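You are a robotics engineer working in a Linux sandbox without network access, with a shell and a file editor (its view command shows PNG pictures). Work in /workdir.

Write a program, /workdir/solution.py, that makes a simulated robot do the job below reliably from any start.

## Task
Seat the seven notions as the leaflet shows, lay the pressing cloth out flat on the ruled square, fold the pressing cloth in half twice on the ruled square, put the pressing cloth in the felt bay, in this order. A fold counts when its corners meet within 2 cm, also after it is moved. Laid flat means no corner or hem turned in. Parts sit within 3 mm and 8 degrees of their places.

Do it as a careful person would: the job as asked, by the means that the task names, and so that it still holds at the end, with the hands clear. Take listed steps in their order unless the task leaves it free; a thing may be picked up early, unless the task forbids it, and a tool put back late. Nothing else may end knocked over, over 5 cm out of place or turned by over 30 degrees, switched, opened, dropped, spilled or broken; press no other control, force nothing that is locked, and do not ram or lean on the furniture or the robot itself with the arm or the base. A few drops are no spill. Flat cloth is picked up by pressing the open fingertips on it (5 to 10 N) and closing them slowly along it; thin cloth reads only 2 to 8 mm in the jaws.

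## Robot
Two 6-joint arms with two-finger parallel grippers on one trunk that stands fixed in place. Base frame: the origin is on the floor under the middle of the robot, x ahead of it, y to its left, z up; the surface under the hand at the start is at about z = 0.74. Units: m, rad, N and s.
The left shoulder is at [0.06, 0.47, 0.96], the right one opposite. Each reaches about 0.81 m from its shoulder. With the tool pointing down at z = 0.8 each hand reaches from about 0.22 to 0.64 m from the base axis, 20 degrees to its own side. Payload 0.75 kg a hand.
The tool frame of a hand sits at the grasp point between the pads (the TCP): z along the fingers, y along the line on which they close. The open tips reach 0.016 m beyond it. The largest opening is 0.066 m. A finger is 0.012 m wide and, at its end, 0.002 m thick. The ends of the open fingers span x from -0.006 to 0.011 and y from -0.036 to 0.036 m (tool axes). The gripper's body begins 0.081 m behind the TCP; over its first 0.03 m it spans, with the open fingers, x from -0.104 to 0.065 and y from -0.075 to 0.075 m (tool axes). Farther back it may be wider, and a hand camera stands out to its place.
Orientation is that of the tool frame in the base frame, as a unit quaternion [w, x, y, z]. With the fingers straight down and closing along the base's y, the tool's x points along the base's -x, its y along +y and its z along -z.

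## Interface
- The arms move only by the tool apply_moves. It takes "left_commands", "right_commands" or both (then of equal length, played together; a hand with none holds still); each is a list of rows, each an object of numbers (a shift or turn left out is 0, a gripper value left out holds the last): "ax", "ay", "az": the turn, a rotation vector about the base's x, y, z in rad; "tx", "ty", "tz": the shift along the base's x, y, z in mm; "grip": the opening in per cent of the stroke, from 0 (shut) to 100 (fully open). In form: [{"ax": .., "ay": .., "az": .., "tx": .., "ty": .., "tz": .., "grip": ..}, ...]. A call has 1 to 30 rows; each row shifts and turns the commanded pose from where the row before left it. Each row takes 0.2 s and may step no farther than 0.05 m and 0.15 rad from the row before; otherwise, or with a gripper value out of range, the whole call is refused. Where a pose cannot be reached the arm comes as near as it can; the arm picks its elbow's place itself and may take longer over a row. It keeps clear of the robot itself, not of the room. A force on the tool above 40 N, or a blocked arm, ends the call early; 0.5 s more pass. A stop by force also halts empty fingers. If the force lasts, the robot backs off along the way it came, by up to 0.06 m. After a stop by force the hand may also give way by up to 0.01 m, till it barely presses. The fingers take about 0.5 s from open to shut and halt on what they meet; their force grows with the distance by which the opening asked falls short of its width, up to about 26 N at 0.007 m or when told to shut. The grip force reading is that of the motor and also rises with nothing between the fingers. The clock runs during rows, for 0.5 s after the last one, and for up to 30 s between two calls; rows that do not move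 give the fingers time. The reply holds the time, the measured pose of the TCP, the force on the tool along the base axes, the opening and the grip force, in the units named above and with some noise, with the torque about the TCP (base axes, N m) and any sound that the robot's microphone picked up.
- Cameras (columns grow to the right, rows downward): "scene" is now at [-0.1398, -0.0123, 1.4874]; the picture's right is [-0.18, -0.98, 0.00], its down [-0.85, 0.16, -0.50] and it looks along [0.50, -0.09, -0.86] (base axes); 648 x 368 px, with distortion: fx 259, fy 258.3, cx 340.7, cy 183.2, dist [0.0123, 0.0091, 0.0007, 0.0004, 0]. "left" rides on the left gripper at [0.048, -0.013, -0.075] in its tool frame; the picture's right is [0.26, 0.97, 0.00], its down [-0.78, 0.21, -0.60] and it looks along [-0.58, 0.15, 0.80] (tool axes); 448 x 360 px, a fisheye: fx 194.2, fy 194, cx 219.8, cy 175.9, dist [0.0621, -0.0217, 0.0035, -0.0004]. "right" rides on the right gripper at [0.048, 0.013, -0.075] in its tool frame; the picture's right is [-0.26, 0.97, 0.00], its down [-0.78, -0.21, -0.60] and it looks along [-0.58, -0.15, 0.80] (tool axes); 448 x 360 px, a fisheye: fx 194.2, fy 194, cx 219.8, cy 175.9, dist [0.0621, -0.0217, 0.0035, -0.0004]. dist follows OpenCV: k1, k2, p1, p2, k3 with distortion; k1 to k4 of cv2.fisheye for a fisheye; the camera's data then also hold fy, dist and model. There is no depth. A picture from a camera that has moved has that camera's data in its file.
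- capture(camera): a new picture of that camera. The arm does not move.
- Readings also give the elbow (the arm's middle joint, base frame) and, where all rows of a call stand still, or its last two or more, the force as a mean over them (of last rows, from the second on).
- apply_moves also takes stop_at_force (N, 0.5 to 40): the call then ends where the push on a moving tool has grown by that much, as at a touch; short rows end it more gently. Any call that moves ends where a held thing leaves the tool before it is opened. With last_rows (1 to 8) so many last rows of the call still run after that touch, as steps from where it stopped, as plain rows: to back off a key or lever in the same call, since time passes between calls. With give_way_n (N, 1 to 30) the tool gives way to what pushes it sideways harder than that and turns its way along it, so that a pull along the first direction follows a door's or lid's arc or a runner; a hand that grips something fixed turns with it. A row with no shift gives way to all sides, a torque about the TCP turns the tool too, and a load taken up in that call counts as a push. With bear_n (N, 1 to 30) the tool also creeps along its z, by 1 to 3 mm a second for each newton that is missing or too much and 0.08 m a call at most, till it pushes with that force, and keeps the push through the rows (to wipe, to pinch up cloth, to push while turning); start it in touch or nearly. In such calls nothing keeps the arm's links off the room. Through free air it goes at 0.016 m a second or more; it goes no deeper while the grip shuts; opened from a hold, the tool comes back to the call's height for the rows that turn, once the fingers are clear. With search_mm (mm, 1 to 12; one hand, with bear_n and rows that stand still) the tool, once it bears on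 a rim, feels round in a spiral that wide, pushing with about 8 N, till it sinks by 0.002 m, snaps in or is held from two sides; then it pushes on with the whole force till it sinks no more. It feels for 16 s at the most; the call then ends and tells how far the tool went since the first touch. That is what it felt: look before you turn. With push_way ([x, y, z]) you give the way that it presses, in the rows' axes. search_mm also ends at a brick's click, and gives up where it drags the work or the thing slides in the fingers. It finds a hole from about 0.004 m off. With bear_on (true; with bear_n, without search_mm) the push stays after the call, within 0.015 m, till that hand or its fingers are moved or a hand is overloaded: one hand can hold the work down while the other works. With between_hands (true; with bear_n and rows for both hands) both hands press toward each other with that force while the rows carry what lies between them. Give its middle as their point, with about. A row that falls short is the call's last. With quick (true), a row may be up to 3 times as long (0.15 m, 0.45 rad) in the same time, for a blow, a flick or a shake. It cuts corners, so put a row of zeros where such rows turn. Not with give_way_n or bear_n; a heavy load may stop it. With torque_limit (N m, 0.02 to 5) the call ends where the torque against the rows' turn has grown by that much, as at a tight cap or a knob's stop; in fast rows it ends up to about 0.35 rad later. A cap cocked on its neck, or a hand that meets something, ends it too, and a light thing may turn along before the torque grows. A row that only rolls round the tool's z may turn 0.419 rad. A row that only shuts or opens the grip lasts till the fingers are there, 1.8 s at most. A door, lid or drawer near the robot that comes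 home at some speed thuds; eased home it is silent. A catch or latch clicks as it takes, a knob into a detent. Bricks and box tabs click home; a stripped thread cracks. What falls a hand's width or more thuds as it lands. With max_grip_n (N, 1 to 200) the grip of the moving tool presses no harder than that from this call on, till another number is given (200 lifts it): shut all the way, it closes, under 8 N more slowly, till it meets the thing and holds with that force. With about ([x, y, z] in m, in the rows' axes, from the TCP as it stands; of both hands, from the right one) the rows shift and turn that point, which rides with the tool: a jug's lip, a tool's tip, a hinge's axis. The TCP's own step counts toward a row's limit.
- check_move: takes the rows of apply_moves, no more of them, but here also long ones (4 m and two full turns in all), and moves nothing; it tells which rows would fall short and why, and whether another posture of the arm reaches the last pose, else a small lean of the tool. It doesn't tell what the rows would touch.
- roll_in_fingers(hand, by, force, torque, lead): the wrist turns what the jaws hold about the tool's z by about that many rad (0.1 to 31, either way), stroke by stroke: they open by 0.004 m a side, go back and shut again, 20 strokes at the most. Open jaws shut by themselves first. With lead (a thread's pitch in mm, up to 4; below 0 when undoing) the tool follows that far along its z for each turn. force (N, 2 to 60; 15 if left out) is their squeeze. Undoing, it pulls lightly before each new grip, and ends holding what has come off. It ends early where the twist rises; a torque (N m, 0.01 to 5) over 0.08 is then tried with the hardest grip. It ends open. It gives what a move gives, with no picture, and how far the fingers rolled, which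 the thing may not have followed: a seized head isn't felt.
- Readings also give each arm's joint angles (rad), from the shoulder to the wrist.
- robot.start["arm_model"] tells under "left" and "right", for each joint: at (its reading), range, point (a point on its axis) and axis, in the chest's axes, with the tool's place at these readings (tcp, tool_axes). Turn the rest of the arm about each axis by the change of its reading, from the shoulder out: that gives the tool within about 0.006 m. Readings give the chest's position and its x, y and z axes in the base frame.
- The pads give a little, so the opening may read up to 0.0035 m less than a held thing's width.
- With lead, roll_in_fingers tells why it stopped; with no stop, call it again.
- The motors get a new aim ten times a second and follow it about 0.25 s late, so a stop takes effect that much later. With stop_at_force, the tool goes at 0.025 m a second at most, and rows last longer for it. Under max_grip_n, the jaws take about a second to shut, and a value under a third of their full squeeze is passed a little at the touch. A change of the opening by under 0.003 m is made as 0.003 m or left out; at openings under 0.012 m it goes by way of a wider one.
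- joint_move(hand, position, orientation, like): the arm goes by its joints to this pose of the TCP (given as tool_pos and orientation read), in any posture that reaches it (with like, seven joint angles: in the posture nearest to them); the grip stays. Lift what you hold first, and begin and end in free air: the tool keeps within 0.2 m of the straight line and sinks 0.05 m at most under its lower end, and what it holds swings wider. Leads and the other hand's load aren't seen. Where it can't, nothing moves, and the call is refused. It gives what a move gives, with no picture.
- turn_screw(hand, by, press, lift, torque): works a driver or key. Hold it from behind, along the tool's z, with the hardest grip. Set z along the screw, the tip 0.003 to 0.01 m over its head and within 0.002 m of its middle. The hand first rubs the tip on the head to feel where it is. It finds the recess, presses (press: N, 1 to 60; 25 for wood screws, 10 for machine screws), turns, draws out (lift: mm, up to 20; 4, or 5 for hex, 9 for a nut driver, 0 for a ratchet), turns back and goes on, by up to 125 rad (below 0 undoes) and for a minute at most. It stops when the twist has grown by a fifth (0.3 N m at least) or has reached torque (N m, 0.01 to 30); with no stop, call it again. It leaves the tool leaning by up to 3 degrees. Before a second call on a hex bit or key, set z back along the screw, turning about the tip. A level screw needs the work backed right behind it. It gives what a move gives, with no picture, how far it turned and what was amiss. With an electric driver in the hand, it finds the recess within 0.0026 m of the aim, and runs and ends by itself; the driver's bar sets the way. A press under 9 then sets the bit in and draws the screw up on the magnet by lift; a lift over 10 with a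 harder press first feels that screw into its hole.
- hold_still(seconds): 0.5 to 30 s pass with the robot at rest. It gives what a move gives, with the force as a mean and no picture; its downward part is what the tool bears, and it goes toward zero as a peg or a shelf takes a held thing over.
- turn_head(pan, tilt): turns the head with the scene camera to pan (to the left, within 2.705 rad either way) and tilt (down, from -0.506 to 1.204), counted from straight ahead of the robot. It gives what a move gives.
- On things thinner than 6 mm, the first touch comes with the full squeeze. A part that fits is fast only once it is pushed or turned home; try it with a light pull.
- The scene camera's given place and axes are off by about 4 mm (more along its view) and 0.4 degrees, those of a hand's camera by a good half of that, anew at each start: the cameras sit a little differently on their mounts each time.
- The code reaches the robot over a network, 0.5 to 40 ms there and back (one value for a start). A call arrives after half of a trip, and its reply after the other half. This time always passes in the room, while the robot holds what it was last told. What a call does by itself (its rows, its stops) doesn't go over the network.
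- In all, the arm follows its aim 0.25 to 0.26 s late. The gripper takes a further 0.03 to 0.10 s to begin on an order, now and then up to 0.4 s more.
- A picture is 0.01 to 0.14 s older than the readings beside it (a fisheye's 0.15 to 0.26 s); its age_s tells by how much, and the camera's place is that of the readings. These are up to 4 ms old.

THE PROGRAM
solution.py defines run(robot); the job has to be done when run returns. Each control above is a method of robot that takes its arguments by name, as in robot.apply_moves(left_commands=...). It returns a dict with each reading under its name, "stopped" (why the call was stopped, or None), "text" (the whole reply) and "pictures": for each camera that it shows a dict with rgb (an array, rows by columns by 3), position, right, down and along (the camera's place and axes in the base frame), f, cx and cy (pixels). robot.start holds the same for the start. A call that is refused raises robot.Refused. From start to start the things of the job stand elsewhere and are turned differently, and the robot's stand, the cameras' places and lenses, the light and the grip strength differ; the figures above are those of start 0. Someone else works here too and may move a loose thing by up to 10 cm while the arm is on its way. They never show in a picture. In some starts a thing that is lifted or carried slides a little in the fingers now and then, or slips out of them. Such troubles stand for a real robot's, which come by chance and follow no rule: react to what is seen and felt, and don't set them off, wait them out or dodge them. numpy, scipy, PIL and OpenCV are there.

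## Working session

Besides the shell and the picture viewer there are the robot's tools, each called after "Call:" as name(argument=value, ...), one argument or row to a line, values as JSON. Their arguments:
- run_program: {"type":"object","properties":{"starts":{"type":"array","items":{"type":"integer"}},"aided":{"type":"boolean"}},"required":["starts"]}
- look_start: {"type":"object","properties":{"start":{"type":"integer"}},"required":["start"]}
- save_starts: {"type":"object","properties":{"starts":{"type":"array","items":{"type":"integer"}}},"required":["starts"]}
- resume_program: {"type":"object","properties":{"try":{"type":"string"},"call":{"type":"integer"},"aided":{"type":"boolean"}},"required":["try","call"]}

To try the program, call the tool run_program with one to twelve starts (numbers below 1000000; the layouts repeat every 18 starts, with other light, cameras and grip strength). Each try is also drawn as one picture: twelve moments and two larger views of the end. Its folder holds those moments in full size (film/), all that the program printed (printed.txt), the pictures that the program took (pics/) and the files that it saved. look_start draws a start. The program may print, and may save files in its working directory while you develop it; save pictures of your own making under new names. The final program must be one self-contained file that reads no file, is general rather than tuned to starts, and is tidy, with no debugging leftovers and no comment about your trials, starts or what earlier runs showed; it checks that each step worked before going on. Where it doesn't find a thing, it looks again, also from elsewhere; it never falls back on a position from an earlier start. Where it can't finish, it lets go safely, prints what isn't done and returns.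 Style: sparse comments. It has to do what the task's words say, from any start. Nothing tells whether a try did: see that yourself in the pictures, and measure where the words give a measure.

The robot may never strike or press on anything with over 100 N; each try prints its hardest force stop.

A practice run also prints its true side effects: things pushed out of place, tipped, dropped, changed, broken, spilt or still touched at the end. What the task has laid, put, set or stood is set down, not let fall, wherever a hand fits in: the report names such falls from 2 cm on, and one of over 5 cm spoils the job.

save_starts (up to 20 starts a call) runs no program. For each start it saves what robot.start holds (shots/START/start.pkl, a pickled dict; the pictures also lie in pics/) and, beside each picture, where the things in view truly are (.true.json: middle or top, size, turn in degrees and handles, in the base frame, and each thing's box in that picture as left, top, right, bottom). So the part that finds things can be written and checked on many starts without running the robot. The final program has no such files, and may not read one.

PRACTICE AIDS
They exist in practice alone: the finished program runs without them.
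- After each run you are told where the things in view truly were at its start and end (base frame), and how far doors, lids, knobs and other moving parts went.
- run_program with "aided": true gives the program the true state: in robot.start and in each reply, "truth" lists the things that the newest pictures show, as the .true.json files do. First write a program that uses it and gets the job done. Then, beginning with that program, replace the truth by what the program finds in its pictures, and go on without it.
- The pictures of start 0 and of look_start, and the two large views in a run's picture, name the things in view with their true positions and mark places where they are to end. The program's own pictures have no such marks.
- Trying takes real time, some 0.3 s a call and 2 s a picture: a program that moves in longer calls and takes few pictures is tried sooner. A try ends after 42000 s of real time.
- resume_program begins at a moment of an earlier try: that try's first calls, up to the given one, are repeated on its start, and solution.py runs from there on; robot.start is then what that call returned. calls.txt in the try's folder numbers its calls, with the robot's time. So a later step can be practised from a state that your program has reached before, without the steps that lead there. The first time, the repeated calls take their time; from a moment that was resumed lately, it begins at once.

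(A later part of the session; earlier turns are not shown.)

```bash
cd /workdir && cat src/h_fold.py e45.py e47.py e17.py e18.py; cat nv.py dev.py | head -120
```

```text
P = dict(inset=0.016, width=0.066, load=10.0, pace=0.044, taut=0.002, top=0.165, back=(0.38, 0.2), end=0.012, drag=0.04)


def apart(poses, width=0.0):
    a, b = poses.values()
    return min(clearance(a, width, hand_solids(b)), clearance(b, width, hand_solids(a)))


def tip_of(arm):
    return arm.pose([0, 0, TIP])


class Crease:
    """Pinches up both ends of a fold line, lets the halves hang together and lays them down trailing."""

    def __init__(self, rig, left, right, way, finish):
        self.rig, self.way = rig, way
        self.along = unit(at_height(right - left, 0))
        self.ahead = np.cross(UP, self.along)
        self.ends = {rig.left: at_height(left, TABLE) + P["inset"] * self.along,
                     rig.right: at_height(right, TABLE) - P["inset"] * self.along}
        self.finish = (finish - (left + right) / 2) @ self.ahead
        self.start = self.finish - way * (0.135 + P["drag"])
        for least in np.arange(0.1, 0.7, 0.03):
            self.poses = {arm: self.astride(arm, least) for arm in rig.arms}
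            if apart(self.poses, OPENING) > 0.02:
                break

    def astride(self, arm, least):
        for lean in np.arange(least, 0.62, 0.03):
            pose = touching(self.ends[arm], bearing(arm.side * self.along), lean)
            if arm.reaches(pose, REACH):
                break
        return pose

    def at(self, x, z, back=0.0):
        poses = {}
        for arm, pose in self.poses.items():
            tip = pose([0, 0, TIP]) + self.ahead * x + UP * z - arm.side * self.along * P["taut"]
            yaw, lean = yaw_and_lean(pose.R)
            for more in np.arange(0, 0.5, 0.02):
                R = tool_axes(yaw, lean + (more * heading(arm.outward(tip)) - self.way * back * self.ahead)[:2])
                poses[arm] = Pose(tip - R @ [0, 0, TIP], R)
                if arm.reaches(poses[arm]):
                    break
        return poses

    def carry(self, *stations):
        poses = [self.at(*station) for station in stations]
        return self.rig.move({arm: [station[arm] for station in poses] for arm in self.poses}, 0.012)

    def take(self):
        gather(self.rig, self.poses, P["width"], P["load"], P["pace"])

    def hang(self):
        self.carry((0, 0.03), (0, P["top"] - 0.02), (self.start, P["top"], P["back"][0]))
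        self.rig.pause(1.0)

    def lay(self):
        rig = self.rig
        path = [(0.0, 0.14), (0.35, 0.105), (0.62, 0.07), (0.87, 0.028), (1.0, P["end"])]
        self.carry(*[(self.start + (self.finish - self.start) * t, z, np.interp(t, [0.5, 1], P["back"])) for t, z in path])
        rig.let_go(rig.arms, 0.03, 5)
        rig.move({arm: [arm.pose.shifted(UP * z + self.way * self.ahead * 0.012) for z in (0.04, 0.1)] for arm in rig.arms}, 0.015)


def turn_strip(rig, corners, goal):
    """Turns the once folded cloth a quarter turn under two fingertips, so that its fold lies on the left."""
    centre = np.mean([corner.p for corner in corners], 0)
    angle = wrap(bearing(rig.mat.R[:, 0]) - bearing(corners[0].p + corners[3].p - corners[1].p - corners[2].p))
    paths = {}
    for arm, corner, middle in zip(rig.arms, corners, (0.6, 0.2)):
        spot = corner.p + np.array([0.04, 0.035]) @ corner.hems[::-arm.side]
        paths[arm] = [fingertip(arm, centre + (goal - centre) * min(1, 1.6 * t) + turn(UP * angle * t) @ (spot - centre) * (1 + 0.02 * min(1, 4 * t)),
                                arm.outward(spot) + angle * (t - middle)) for t in np.linspace(0, 1, 28)]
    return draw_along(rig, paths)
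P.update(Q)
def body(robot):
    rig,L,R=resume(robot); m=rig.mat
    if FIRST:
        DEV('start'); C=own(rig); C=C[np.argsort([(bearing(p-C.mean(0))-np.pi/2)%(2*np.pi) for p in C])]
        loud_crease(rig,Crease(rig,(C[0]+C[3])/2,(C[1]+C[2])/2,-1,m([-0.07,0,0])),'fold 1')
        turn_strip(rig,survey(rig).sheet(),m([0.012,0.08,0])); rig.park(L,R); mark(rig,'turned')
    P.update(Q2); c=survey(rig).sheet(); DEV("strip"); C=own(rig); C=C[np.argsort(C[:,0])]; A,B=C[2:].mean(0),C[:2].mean(0)
    b=at_height((A+B)/2,TABLE); n=np.cross(UP,unit(at_height(A-B,0))); a=b+n*(((c[0].p+c[3].p)/2-b)@n)
    loud_crease(rig,Crease(rig,a,b,WAY,m([-0.1 if WAY<0 else 0.05,0,0])),'fold 2')
    closeup(rig,R,own(rig).mean(0)-[0.0,-0.03,0],'held folded')
def body(robot):
    rig,L,R=resume(robot); m=rig.mat
    c=survey(rig).sheet()[0]; tip=at_height(own(rig,1),TABLE); inw=c.inward; yaw=bearing(inw)+np.pi/2
    def at(d,z,lean=0.0):
        Rr=tool_axes(yaw,lean*inw[:2]); return Pose(tip+inw*d+UP*z-Rr@[0,0,TIP],Rr)
    hover(rig,{L:at(DEEP-0.016,0)},0.032); look_on_mat(rig,L)
    press(rig,{L:at(DEEP-0.016,0)},{L:0.032},2.0); keep('held open',rig.look(L))
    rig.play({L:[at(DEEP-w/2,0) for w in np.linspace(0.032,0,7)]},{L:np.linspace(0.032,0,7)},loads=0); rig.grip({L:0.0}); keep('held shut',rig.look(L)); DEV('shut')
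    rig.move({L:[at(DEEP+0.01,0.025,0.2),at(DEEP+0.04,0.035,LEAN),at(DEEP+FAR,HIGH,LEAN)]},0.01); keep('held over',rig.look(L)); DEV('over')
    rig.move({L:[at(DEEP+0.04,0.04,LEAN),at(DEEP+0.005,0.035,0.6)]},0.01); keep('held back',rig.look(L)); DEV('back')
    rig.let_go([L],0.03); lift(rig,L); closeup(rig,L,own(rig,1),'held after')
    rig.park(L); DEV('dressed'); mark(rig,'dressed')
def body(robot):
    rig,L,R=begin(robot) if 'STATE' not in globals() else resume(robot)
    cloth=bring_onto_mat(rig,[-0.025,-0.02],0.025); mark(rig,'slid')
    for k in range(3):
        C=cloth.corners(); print([(c.blue,round(float(c.misfit),2),(1e3*rig.mat.local(c.p)[:2]).round().tolist()) for c in C])
        a,b,shift=choose_pair(rig,C); print(shift)
        if not length(shift): break
        shift_cloth(rig,rig.mat.local(cloth.plan.points[cloth.mask])[:,:2],shift[:2]*1.3); cloth=survey(rig)
    ok=take_two_corners(rig,a,b); print('took',ok); mark(rig,'took')
    if ok: lay_out(rig,1 if np.cross(b.p - a.p, a.inward + b.inward)[2] < 0 else -1)
    rig.let_go(rig.arms,0.03); rig.park(L,R); DEV('laid'); print(sides(rig)); mark(rig,'laid')
def body(robot):
    rig,L,R=resume(robot); m=rig.mat
    closeup(rig,L,own(rig,0),'before'); closeup(rig,L,m([-0.13,0.13,0]),'before'); closeup(rig,R,own(rig,3),'before')
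    put_finger(rig,R,m([0.06,-0.06,0]))
    c=m([-0.143,0.143,0]); inward=unit([1,-1,0])
    a=c+0.075*inward+UP*0.004; b=c+0.008*inward+UP*0.003
    pose=fingertip(L,a); rig.go(L,[pose.shifted(UP*0.06),pose.shifted(UP*0.02),pose],0.02,width=0.013,within=0.001)
    stroke(rig,L,[a,b],0,0.005); DEV('mid')
    rig.play({L:[fingertip(L,at_height(b,TABLE))]*4},loads=np.array([2,5,6,6])); DEV('mid')
    lift(rig,L,R); closeup(rig,L,c,'swept')
    rig.park(L,R); DEV('laid'); print(sides(rig)); mark(rig,'swept')
    P={a:at_height(own(rig,i),TABLE)+np.array([-0.02,-a.side*0.008,0]) for a,i in ((L,0),(R,3))}
    for a in rig.arms: put_finger(rig,a,P[a])
    DEV('mid')
    rig.play({a:[fingertip(a,P[a]+t*np.array([-0.008,a.side*0.014,0])) for t in np.linspace(0.2,1,5)] for a in rig.arms},loads=6); DEV('mid')
    lift(rig,L,R); closeup(rig,L,own(rig,0),'spread');  closeup(rig,R,own(rig,3),'spread')
    rig.park(L,R); DEV('laid'); print(sides(rig)); mark(rig,'spread')
from dev import *
# nv.py RUN TAGS [slice]: hand views with the held notion's outline
V=[v for r in sys.argv[1].split(',') for v in views(r) if v.fisheye and v.tag.startswith(tuple(sys.argv[2].split(',')))]
if len(sys.argv)>3: V=eval('V['+sys.argv[3]+']')
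N={n.name:n for n in the_notions()}; ims=[]
for v in V:
    im=big(v.rgb,2)
    if hasattr(v,'hold'):
        n=N[v.name]; p=v.pose*v.mount.inverse()*Pose(*v.hold); dots(im,v.project(n.outline(v,p)[0]),2,(0,255,0),0.9)
    ims.append(label(cv2.resize(im[::-1,::-1][200:,190:710],None,fx=0.6,fy=0.6,interpolation=cv2.INTER_AREA),f'{v.call} {v.tag}'))
show('a',montage(ims,5,1.0))
import glob, pickle, json, sys
def source(parts=None):
    return "\n\n".join(open(f).read() for f in sorted(glob.glob('/workdir/src/*.py')) if parts is None or f.split('/')[-1][0] in parts)
exec(compile(source(),'merged','exec'))
open('/workdir/view/merged.py','w').write(source())
from mont import montage
np.set_printoptions(precision=4,suppress=True,linewidth=170)
def loadpic(f):
    p=json.load(open(f[:-4]+'.json')); p['rgb']=cv2.imread(f)[:,:,::-1].copy(); return p
def show(f,rgb): cv2.imwrite('/workdir/view/'+f+'.png',np.ascontiguousarray(np.clip(rgb,0,255).astype(np.uint8)[:,:,::-1]))
def truth(s):
    t={}
    for c in ['scene','left','right']:
        for th in json.load(open(f'/workdir/shots/{s}/pics/000_{c}.true.json'))['things']: t[th['name']]=th
    return t
def shot(s): return pickle.load(open(f'/workdir/shots/{s}/start.pkl','rb'))
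def qR(q): return Rotation.from_quat([q[1],q[2],q[3],q[0]]).as_matrix()
def big(rgb,S): return cv2.resize(np.clip(rgb,0,255).astype(np.uint8),None,fx=S,fy=S,interpolation=cv2.INTER_CUBIC)
def dots(im,uv,S,col=(255,0,0),r=1):
    for u in np.reshape(uv,(-1,2)):
        if np.all(abs(u)<5000): cv2.circle(im,tuple((((u+0.5)*S-0.5)*16).astype(int)),int(r*16),col,-1,cv2.LINE_AA,4)
def views(run):
    L,S=pickle.load(open(glob.glob(f'/workdir/runs/{run}*/log.pkl')[0],'rb')); out=[]
    for d in L:
        v=View.__new__(View); v.opening=OPENING; v.rgb=cv2.imdecode(np.frombuffer(d['jpg'],np.uint8),1).astype(np.float32)/d.get('scale',1); v.pose=Pose(d['p'],d['R'])
        for k in d:
            if k not in ('p','R','jpg'): setattr(v,k,d[k])
        if 'mount' in d: v.mount=Pose(*d['mount'])
        v.mat=Pose(*d['mat']) if d.get('mat') else Pose(*S[max(S)]['mat']) if S else None
        out.append(v)
    return out
def topview(v,xs,ys,cell,z=TABLE): return Plan(xs,ys,cell,z).draw(v)[::-1,::-1].copy()
def label(im,t):
    im=np.ascontiguousarray(np.clip(im,0,255).astype(np.uint8)); cv2.putText(im,str(t),(3,14),0,0.45,(255,255,0),1); return im
def upright(v): return v.rgb[::-1,::-1] if v.fisheye else v.rgb
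def zoom(v,c,half=0.04,n=240):
    z=unit(c-v.pose.p); x=unit(np.cross(z,UP)); y=np.cross(z,x)
    g=np.linspace(-half,half,n); pts=c+g[None,:,None]*x+g[:,None,None]*y
    return np.clip(cv2.remap(v.rgb,v.project(pts).astype(np.float32),None,cv2.INTER_CUBIC),0,255).astype(np.uint8), pts
def tpos(v,n,key='centre'): return np.array(v.truth[n][key])+v.mat.p-v.truth['ruled square']['top']
NAMES=['blue cotton reel','red cotton reel','black cotton reel','tailors thimble','round tape measure','little pincushion','chalk pen']
```

```bash
cd /workdir && python3 -c "
import json
d=json.load(open('shots/3/pics/000_scene.true.json'))
for k in d:
    if k!='things': print(k,d[k])
for t in d['things']: print(t)
" | cut -c1-420; ls view | head -50; cat runs/081*/printed.txt | tail -80
```

```text
time_s 0.0
{'name': 'blue cotton reel', 'centre': [0.334, 0.115, 0.764], 'size': [0.032, 0.03, 0.04], 'yaw': -46.0, 'tilt': 0, 'foot_top_z': [0.744, 0.784], 'box': [277, 150, 287, 163]}
{'name': 'red cotton reel', 'centre': [0.315, 0.236, 0.764], 'size': [0.032, 0.03, 0.04], 'yaw': -20.0, 'tilt': 0, 'foot_top_z': [0.744, 0.784], 'box': [243, 159, 256, 172]}
{'name': 'black cotton reel', 'centre': [0.345, 0.179, 0.764], 'size': [0.032, 0.03, 0.04], 'yaw': -22.0, 'tilt': 0, 'foot_top_z': [0.744, 0.784], 'box': [259, 150, 271, 163]}
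{'name': 'tailors thimble', 'centre': [0.392, 0.263, 0.755], 'size': [0.021, 0.02, 0.023], 'yaw': -48.0, 'tilt': 0, 'foot_top_z': [0.744, 0.767], 'box': [240, 147, 247, 155]}
{'name': 'round tape measure', 'centre': [0.455, 0.065, 0.751], 'size': [0.045, 0.045, 0.022], 'yaw': -150.0, 'tilt': 0, 'foot_top_z': [0.74, 0.762], 'box': [287, 126, 299, 137]}
{'name': 'little pincushion', 'centre': [0.266, 0.125, 0.763], 'size': [0.038, 0.038, 0.038], 'yaw': 104.0, 'tilt': 0, 'foot_top_z': [0.744, 0.782], 'box': [275, 167, 287, 178]}
{'name': 'chalk pen', 'centre': [0.252, 0.062, 0.776], 'size': [0.016, 0.016, 0.064], 'yaw': -48.0, 'tilt': 0, 'foot_top_z': [0.744, 0.808], 'box': [295, 166, 302, 177]}
{'name': 'pressing cloth', 'centre': [0.52, 0.241, 0.756], 'corners': [[0.473, 0.346, 0.741], [0.461, 0.16, 0.748], [0.577, 0.143, 0.755], [0.589, 0.336, 0.741]], 'top_z': 0.789, 'own_corners': [[0.473, 0.346, 0.741], [0.46, 0.2, 0.74], [0.578, 0.187, 0.741], [0.589, 0.336, 0.741]], 'lies_open': 0.3, 'box': [224, 106, 276, 141]}
{'name': 'ruled square', 'top': [0.4, -0.18, 0.74], 'size': [0.38, 0.36], 'yaw': -90.0}
{'name': 'felt bay', 'top': [0.475, -0.515, 0.748], 'size': [0.236, 0.216], 'yaw': -90.0}
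{'name': 'pink notions tray', 'centre': [0.312, 0.165, 0.746], 'size': [0.27, 0.19, 0.012], 'yaw': -90.0, 'tilt': 0, 'foot_top_z': [0.74, 0.752], 'box': [234, 140, 309, 193]}
{'name': 'leaflet', 'centre': [0.701, -0.163, 0.873], 'size': [0.42, 0.193, 0.265], 'yaw': -93.0, 'tilt': 0, 'foot_top_z': [0.74, 1.005], 'box': [277, 12, 387, 104]}
{'name': 'wooden fitting tray', 'centre': [0.41, -0.515, 0.758], 'size': [0.25, 0.36, 0.036], 'yaw': -90.0, 'tilt': 0, 'foot_top_z': [0.74, 0.776], 'box': [390, 82, 476, 161]}
a.png
a0.png
a5.png
b.png
c.png
d.png
m0.png
m1.png
merged.py
   off [ 0.7  0.8 34.9] 0.5 [ 3.  -0.6 26.4] 0.81
   settle 119 8 0.0005 [[-0.2, 0.3, 0.3, 0.3, -2.3, 0.1]] line_up
   off [ 1.4 -0.3 33.4] 0.6 [ 2.9 -0.2 26.2] 0.81
   off [ 0.2 -0.5 33.6] 0.4 [ 2.9 -0.3 26.2] 0.81
   in  [ 0.4  0.  24.9] 0.6 [ 3.  -0.  26.3] 0.78 [3.3 0.3 3.5]
   down [-1.1 -0.3  0.2] [1.3 1.8 7.2]
   home [ 0.8  0.1 -0.5] 0.5 0.72
136 seat_notion blue reel True [-0.3 -1.   0. ] 0
   settle 157 4 0.002 [[0.8, -0.8, 0.0, -7.6, -0.8, 1.8]] carry
   settle 164 4 0.002 [[-0.3, 0.2, 1.9, 2.9, 1.7, 1.6]] stand_at_relay
   off [ 0.4 -0.3 56.4] 0.8 [-0.4 -0.5 25. ] 0.88
   settle 204 8 0.0005 [[1.4, -0.1, 0.5, 3.0, -5.2, -1.1]] line_up
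   off [-1.7 -0.3 33.8] 0.7 [-0.4 -0.3 24.9] 0.9
   settle 215 8 0.0005 [[-1.8, -0.8, -0.6, -1.3, 2.9, -3.6]] line_up
   off [ 1.5  0.7 34.4] 0.5 [-0.2 -0.3 24.8] 0.92
   settle 226 8 0.0005 [[-1.2, -0.1, -0.1, -2.2, 1.2, -1.1]] line_up
   off [ 1.8  0.4 33.9] 0.6 [-0.2 -0.3 25.1] 0.91
   off [ 0.2 -0.2 34.8] 0.3 [-0.2 -0.4 24.9] 0.89
   in  [-0.1 -1.  22.9] 0.3 [-0.5 -0.4 25.2] 0.84 [1.4 1.4 3.7]
   down [-1.9 -0.5  0.4] [-5.1  0.1 14. ]
   home [-0.3  0.2  1.1] 1.1 0.89
243 seat_notion red reel True [-1.3 -0.7  0. ] 0
   settle 255 6 0.001 [[-0.2, 0.9, 0.0, 4.7, 2.5, 8.0]] pick_up
   settle 262 6 0.001 [[-0.8, 0.6, 0.2, 2.5, 3.1, -0.4]] pick_up
   settle 274 6 0.002 [[0.0, 0.9, 1.3, 5.7, 3.7, -2.6]] carry
   settle 298 7 0.001 [[-0.2, -0.1, -0.4, 2.6, -0.0, 0.0]] pick_up
   off [ 0.8 -0.2 56. ] 1.2 [-2.2 -0.2 24.8] 0.83
   off [ 1.1  1.  34.2] 0.8 [-1.3 -0.2 23.8] 0.86
   settle 322 4 0.0005 [[0.1, 0.0, -0.5, -1.9, 0.2, 2.4]] line_up
   off [-0.2 -0.3 34.6] 0.3 [-1.2 -0.  24.4] 0.83
   in  [-0.7  0.4 22.4] 0.2 [-1.3 -0.2 23.8] 0.82 [ 3.  -0.2  3.9]
   down [-1.4  0.8  1.1] [ 0.5 -0.1 13.6]
   home [-0.3 -0.6  1.3] 1.8 0.86
333 seat_notion black reel True [ 0.2 -0.5  0. ] 0
   settle 343 4 0.001 [[0.2, 0.7, -0.3, 2.8, 0.4, 6.4]] pick_up
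   settle 351 7 0.001 [[-0.6, 0.2, -0.3, -0.0, -0.3, 6.2]] pick_up
   settle 368 5 0.002 [[0.3, -0.5, 1.1, -3.9, -2.3, 1.1]] stand_at_relay
392 hold r False 0.0 [ 4.   0.  22.9]  [ 86.3 -47.3   1.7] 0
394 seat_notion thimble False [-87.9 547.5  -8.5] 0
   settle 432 8 0.001 [[0.4, 0.2, 0.2, -1.0, -0.6, -0.5]] pick_up
   off [ 2.  -1.5 52.5] 0.7 [-3.1 -0.2 28.6] 0.85
   settle 451 8 0.0005 [[0.7, -0.3, 0.5, 0.5, 4.1, -1.8]] line_up
   off [-1.6  1.  21.2] 0.9 [-2.  -0.  26.6] 0.87
   settle 458 4 0.0005 [[0.4, 0.0, -0.1, -1.0, -0.4, 2.1]] line_up
   off [-0.   0.5 20.3] 0.8 [-1.8 -0.  26.5] 0.87
   in  [-1.1 -0.1 10.1] 0.7 [-1.3  0.2 25.5] 0.83 [1.5 0.  4. ]
   down [0.1 0.  1.7] [-9.5 -0.3 17.1]
   home [0.5 0.2 2.7] 2.4 0.89
469 seat_notion thimble True [ 2.  -0.7 -0.5] 0
   settle 479 4 0.001 [[0.4, -0.5, 0.5, 0.7, 2.4, 0.6]] pick_up
   settle 492 4 0.002 [[1.3, 0.1, 0.9, -2.5, -3.2, 1.2]] carry
   off [-1.6 -1.3 46.2] 0.4 [ 0.1 -0.4 21.9] 0.84
   off [-0.3 -0.7 14. ] 0.4 [ 0.1 -0.1 21.7] 0.96
   off [-0.2 -0.5 14.6] 0.1 [ 0.4 -0.2 21.4] 0.92
   in  [-1.3  0.3  3.9] 0.7 [ 0.7 -0.1 21.6] 0.85 [ 0.2 -0.8 10.7]
   down [-1.   0.2  3.6] [-2.2 -2.1 33.8]
   home [-1.5  0.7  4.6] 5.2 0.77
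538 seat_notion tape measure False [ 1.2 -0.1  0. ] 0
   [call 586 stop] stopped in row 1 (right hand): the force on the tool passed its limit at 44 N (the readings are from after the stop); the commanded pose is now the measured one []
   off [-1.4  0.8 44.9] 0.2 [ 0.5 -0.6 24.7] 0.82
   settle 603 8 0.0005 [[-0.8, -1.0, -0.3, -2.7, 3.2, 0.4]] line_up
   off [ 0.7  1.2 15.3] 0.5 [ 0.6 -0.3 24. ] 0.87
   settle 612 6 0.0005 [[-0.0, 0.5, -0.1, 0.8, 2.2, -3.6]] line_up
   off [-1.1 -0.7 13.9] 0.0 [ 0.9 -0.2 23.8] 0.95
   off [ 0.4  0.1 13.6] 0.2 [ 1.   0.1 24.6] 0.87
   in  [-1.  -0.3  2.6] 0.5 [ 0.9 -0.2 24.2] 0.87 [0.3 1.2 4.4]
   down [-0.3 -0.2  1.2] [ 1.5 -0.2 15.3]
   home [-1.5  0.8  5.3] 4.3 0.71
627 seat_notion tape measure False [ 0.9 -0.2  0. ] 0
Traceback (most recent call last):
  File "solution.py", line 1803, in devrun
    try: body(SPY)
         ~~~~^^^^^
  File "solution.py", line 1934, in body
    seat_notions(rig); rig.park(L,R); mark(rig,'seated')
    ~~~~~~~~~~~~^^^^^
  File "solution.py", line 1425, in seat_notions
    raise Failed(f"the {notion.name} could not be seated")
<run_path>.Failed: the tape measure could not be seated
```

```bash
cd /workdir && python3 nv.py 081 "hand tape,seated tape" && cat v2.sh hw.py tv.py zs.py mont.py | head -80
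```

```text
#!/bin/bash
# v2.sh RUN scene-slice hand-tags
cd /workdir; python3 zs.py $1 ${2:-:} 5; cp view/a.png view/b.png; python3 hw.py $1 ${3:-held}; python3 - <<'P'
import cv2, numpy as np
a,b=cv2.imread('/workdir/view/a.png'),cv2.imread('/workdir/view/b.png')
b=cv2.resize(b,None,fx=0.63,fy=0.63,interpolation=cv2.INTER_AREA); w=max(a.shape[1],b.shape[1])
cv2.imwrite('/workdir/view/a.png',np.vstack([cv2.copyMakeBorder(x,0,0,0,w-x.shape[1],0) for x in (b,a)]))
P
from dev import *
V=[v for r in sys.argv[1].split(',') for v in views(r) if v.fisheye and v.tag.startswith(tuple(sys.argv[2].split(',')))]
if len(sys.argv)>3: V=eval('V['+sys.argv[3]+']')
show('a',montage([label(big(upright(v)[120:,90:370],1.3),f'{v.call} {v.tag}') for v in V],4,1.0))
from dev import *
# top views of the whole mat: tv.py RUNS TAGPREFIXES [slice]
V=[v for r in sys.argv[1].split(',') for v in views(r) if v.tag.startswith(tuple(sys.argv[2].split(',')))]
if len(sys.argv)>3: V=eval('V['+sys.argv[3]+']')
ims=[]
for v in V:
    t=v.truth['pressing cloth']; off=v.mat.p-v.truth['ruled square']['top']; c=v.mat.p
    P=Plan(c[0]+np.array([-.2,.21]),c[1]+np.array([-.2,.21]),0.0008,TABLE+0.002); im=np.clip(P.draw(v)[::-1,::-1],0,255).astype(np.uint8).copy()
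    dots(im,np.array(im.shape[1::-1])-1-P.index(np.array(t['own_corners'])+off),1,r=2.5)
    ims.append(label(im,f'{v.call} {v.tag} {t["lies_open"]}'))
show('a',montage(ims,3,1.0))
from dev import *
# zoomed scene views: zs.py RUNS [slice] [cols]
V=[v for r in sys.argv[1].split(',') for v in views(r) if not v.fisheye and not v.tag.startswith('scene')]
if len(sys.argv)>2: V=eval('V['+sys.argv[2]+']')
ims=[]
for v in V:
    t=v.truth['pressing cloth']; off=v.mat.p-v.truth['ruled square']['top']
    uv=v.project(np.array(t['own_corners'])+off); c=((uv.max(0)+uv.min(0))/2).astype(int); r=int(max(60,np.ptp(uv,axis=0).max()/2+15))
    o=np.maximum(c-r,0); S=460/(2*r); im=big(v.rgb[o[1]:o[1]+2*r,o[0]:o[0]+2*r],S)
    dots(im,uv-o,S,r=2.5)
    ims.append(label(im,f'{v.call} {v.tag} {t["lies_open"]}'))
show('a',montage(ims,int(sys.argv[3]) if len(sys.argv)>3 else 4,1.0))
import sys, cv2, numpy as np
def montage(ims, cols, scale=1.0):
    h=max(i.shape[0] for i in ims); w=max(i.shape[1] for i in ims)
    ims=[cv2.copyMakeBorder(i,0,h-i.shape[0],0,w-i.shape[1],cv2.BORDER_CONSTANT) for i in ims]
    while len(ims)%cols: ims.append(np.zeros_like(ims[0]))
    m=np.vstack([np.hstack(ims[i:i+cols]) for i in range(0,len(ims),cols)])
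    return cv2.resize(m,None,fx=scale,fy=scale,interpolation=cv2.INTER_CUBIC if scale>1 else cv2.INTER_AREA)
if __name__=='__main__':
    out,cols,scale,rot=sys.argv[1],int(sys.argv[2]),float(sys.argv[3]),int(sys.argv[4])
    ims=[]
    for f in sys.argv[5:]:
        im=cv2.imread(f)
        if rot and 'scene' not in f: im=im[::-1,::-1].copy()
        cv2.putText(im,f.split('/')[-1][:-4],(3,14),0,0.45,(0,255,255),1)
        ims.append(im)
    cv2.imwrite(out,montage(ims,cols,scale))
```

View /workdir/view/a.png

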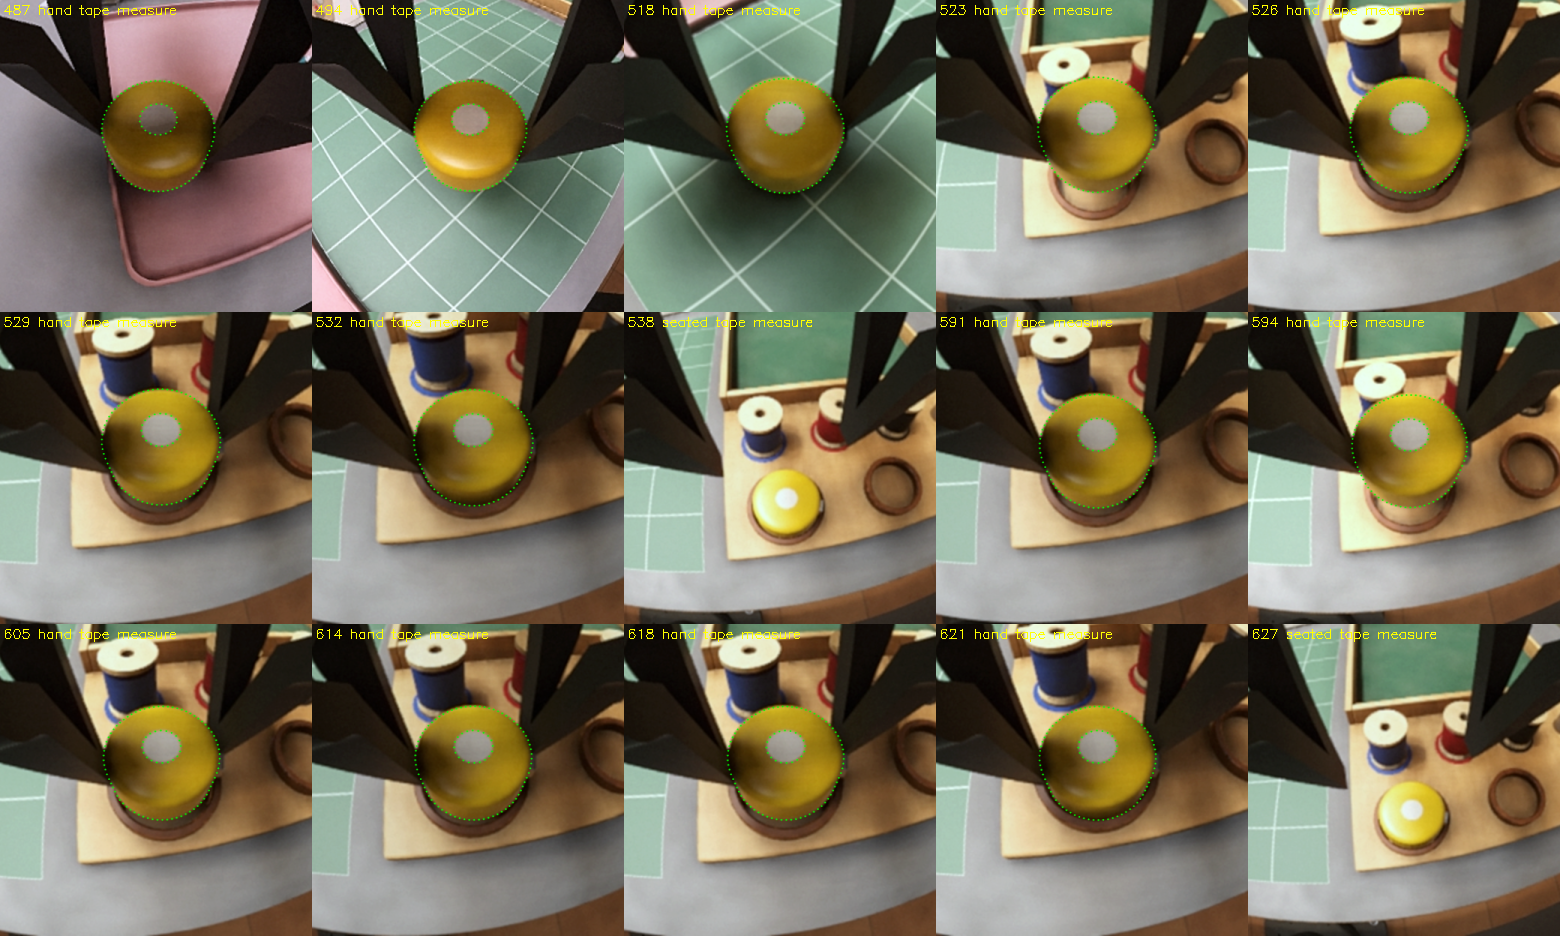

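```bash
cd /workdir && cat > t_tab.py <<'E'
from dev import *
ims=[]
for r in ['081','078_start0','078_start2','078_start7','078_start11']:
    for v in views(r):
        if not v.fisheye or 'round tape measure' not in v.truth: continue
        c=tpos(v,'round tape measure'); d=v.pose.p-c
        if r=='081' and not (470<v.call<520): continue
        if length(d)>0.27 or v.tag.startswith('hand'): continue
        uv=v.project(c)
        if length(uv-v.centre)>190: continue
        P=Plan(c[0]+np.array([-.04,.04]),c[1]+np.array([-.04,.04]),0.00035,c[2]+0.003)
        im=np.clip(cv2.remap(v.rgb,v.project(P.points).astype(np.float32),None,cv2.INTER_CUBIC)[::-1,::-1],0,255).astype(np.uint8).copy()
        y=np.radians(v.truth['round tape measure']['yaw'])
        dots(im,np.array(im.shape[1::-1])-1-P.index(c+0.035*heading(y)),1,r=2.5)
        ims.append(label(im,f'{r} {v.call} {(d*1e3).round().astype(int)}'))
print(len(ims)); show('a',montage(ims[:18],6,1.0))
E
python3 t_tab.py
```

```text
8
```

View /workdir/view/a.png

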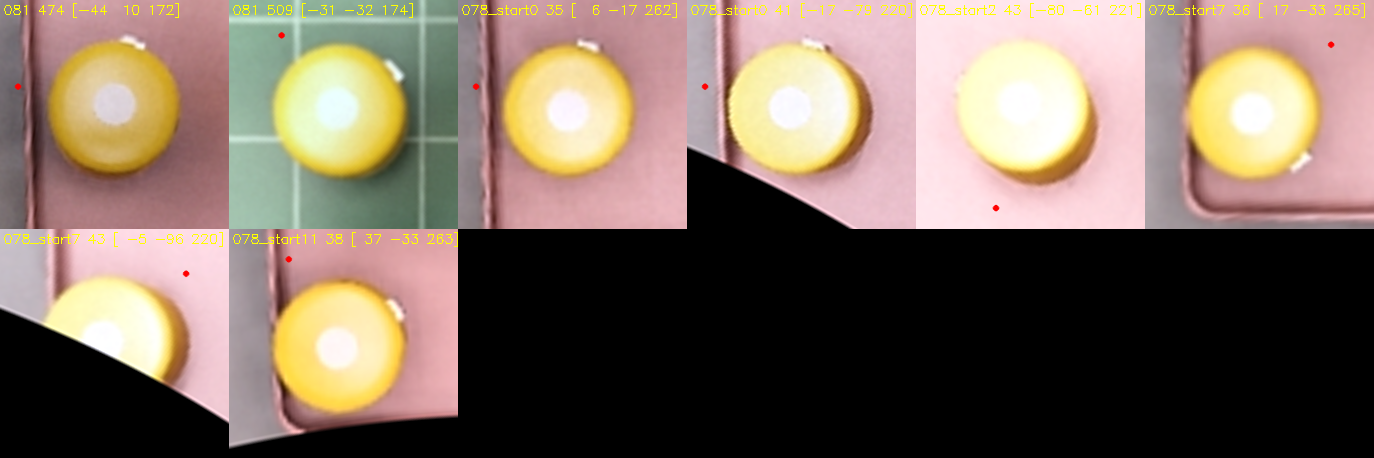

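```bash
cd /workdir && cp src/f_notions.py old/f_notions_081.py && python3 - <<'E'
import re
p='src/f_notion_sight.py'; s=open(p).read()
s=s.replace('''        self.tips, self.waist = np.array(grip) / 1e3
''','''        self.tips, self.waist = np.array(grip) / 1e3
        self.ringed = TRAY_MARKS[seat][1].radius > parts[-1].radius and not thread
''')
s=s.replace('''        self.pose = self.hold = None
''','''        self.pose = self.hold = self.tab = None
''')
s=s.replace('''    def fit(self, view, clear, pose, spread, spans):
        """Fits its outline; share is the part of it that lies on edges, among the part that is shown."""
        points, along, dark = self.outline(view, pose)
''','''    def fit(self, view, clear, pose, spread, spans, above=-1.0):
        """Fits its outline; share is the part of it that lies on edges, among the part that is shown."""
        curve = self.outline(view, pose)
        points, along, dark = (part[pose.local(curve[0])[:, 2] > above] for part in curve)
''')
s=s.replace('''        return np.tanh(cv2.filter2D(cue, -1, inner / inner.sum() - outer / outer.sum()) - ROUGH[self.cue.__name__] * rough) * seen, seen
''','''        return np.tanh(cv2.filter2D(cue, -1, inner / inner.sum() - outer / outer.sum()) - self.strict * rough) * seen, seen

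    def in_sight(self, view):
        return length(view.pose.p - self.pose.p) < 0.3 and sample(view.clear, view.project(self.pose(self.points))).min() > 0.5
''')
s=s.replace('''    def __init__(self, name, parts, cue, rings, seat, entry, grip, thread=None):
        self.name, self.parts, self.cue, self.thread = name, parts, cue, thread
''','''    def __init__(self, name, parts, cue, strict, rings, seat, entry, grip, thread=None):
        self.name, self.parts, self.cue, self.strict, self.thread = name, parts, cue, strict, thread
''')
s=s.replace('''ROUGH = dict(darkness=2.0, glint=0.0, yellow=0.5, teal=0.5, magenta=0.0)


''','''def tab_bearing(view, pose):
    """Which way the tape measure's white tab points; None if it doesn't stand out."""
    angles = np.radians(np.arange(0, 360, 2.0))
    white = glint(*np.moveaxis(view.rgb, -1, 0)).astype(np.float32)
    near, far = (np.mean([sample(white, view.project(pose(r * heading(angles) + UP * 0.016))) for r in radii], 0)
                 for radii in ((0.0232, 0.024, 0.0248), (0.028, 0.03)))
    tab, beside, beyond = (ndimage.uniform_filter1d(ring, size, mode="wrap") for ring, size in ((near, 9), (near, 27), (far, 9)))
    rating = ndimage.gaussian_filter1d(np.minimum(1.5 * (tab - beside), tab - beyond + 0.3), 1.5, mode="wrap")
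    return bearing(pose.R @ heading(angles[np.argmax(rating)])) if rating.max() > 0.3 else None


''')
a=s.index('    return [Notion(colour'); b=s.index('def sightings')
s=s[:a]+'''    return [Notion(colour + " reel", reel, darkness, 2.0, (40, (0, 2.5), (6, 12)), seat, 28, (13, 30), colour)
            for seat, colour in enumerate(("blue", "red", "black"))] + [
        Notion("thimble", thimble, glint, 0.0, (22, (0, 4), (7.5, 10)), 3, 14, (10, 14)),
        Notion("tape measure", tape, yellow, 0.5, (20, (17, 22), (25, 32)), 4, 8, (12, 16)),
        Notion("pincushion", cushion, teal, 0.5, (27, (0, 16), (22, 28)), 5, 8, (13, 22)),
        Notion("chalk pen", pen, magenta, 0.0, (51, (0, 5), (11, 16)), 6, 22, (30, 41))]


'''+s[b:]
open(p,'w').write(s)
p='src/b_robot.py'; s=open(p).read()
s=s.replace('''    def settle(self, goals, within=0.001, tries=8):''','''    def settle(self, goals, within=0.0015, tries=4):''')
s=s.replace('''        self.force = np.array(reply[self.name + "_force"])
''','''        self.force = np.array(reply[self.name + "_force"])
''')
s=s.replace('''def fingers_offset(view):''','''def tip_of(arm):
    return arm.pose([0, 0, TIP])


def fingers_offset(view):''')
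open(p,'w').write(s)
p='src/h_fold.py'; s=open(p).read()
s=s.replace('''def tip_of(arm):
    return arm.pose([0, 0, TIP])


''','')
open(p,'w').write(s)
E
cat >> t_tab.py <<'E'
N=the_notions()[4]
for r in ['081','078_start0','078_start2','078_start7','078_start11']:
    for v in views(r):
        if not v.fisheye or 'round tape measure' not in v.truth or v.tag.startswith('hand'): continue
        c=tpos(v,'round tape measure')-UP*0.011; N.pose=Pose(c,np.eye(3)); v.clear=in_clear(v) if hasattr(v,'mount') else None
        if v.clear is None or not N.in_sight(v): continue
        f=N.fit(v,v.clear,N.pose,[0.003,0.003,0.001,0,0,0],[6,4,2,2]); t=tab_bearing(v,f.pose)
        print(r,v.call,(1e3*(v.pose.p-c)).round(),round(f.share,2),None if t is None else round(np.degrees(wrap(t-np.radians(v.truth['round tape measure']['yaw']-90)))))
E
python3 t_tab.py
```

```text
8
081 34 [   6. -118.  273.] 0.96 58
081 37 [  4.   1. 274.] 0.97 2
081 400 [   4. -120.  271.] 0.97 2
081 403 [  2.  -1. 272.] 0.96 0
081 409 [-18. -78. 232.] 0.97 152
081 474 [-44.  10. 183.] 1.0 -2
081 509 [-31. -32. 185.] 0.93 -2
081 538 [-48.   8. 169.] 0.78 None
081 572 [ 14. -32. 255.] 0.9 1
081 575 [  4.  38. 265.] 1.0 None
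081 580 [-47.   5. 175.] 0.73 None
081 627 [-48.   8. 172.] 0.7 None
081 661 [ 13. -31. 254.] 0.88 1
081 664 [  3.  38. 263.] 1.0 None
081 668 [  14. -134.  263.] 0.36 5
078_start0 35 [  6. -17. 273.] 0.94 0
078_start0 41 [-17. -79. 231.] 0.97 152
078_start2 36 [-56.  -2. 279.] 1.0 0
078_start2 39 [ 16. -79. 281.] 0.96 -2
078_start2 43 [-80. -61. 232.] 0.91 None
078_start7 36 [ 17. -33. 276.] 1.0 -2
078_start11 38 [ 37. -33. 274.] 0.91 -155
```

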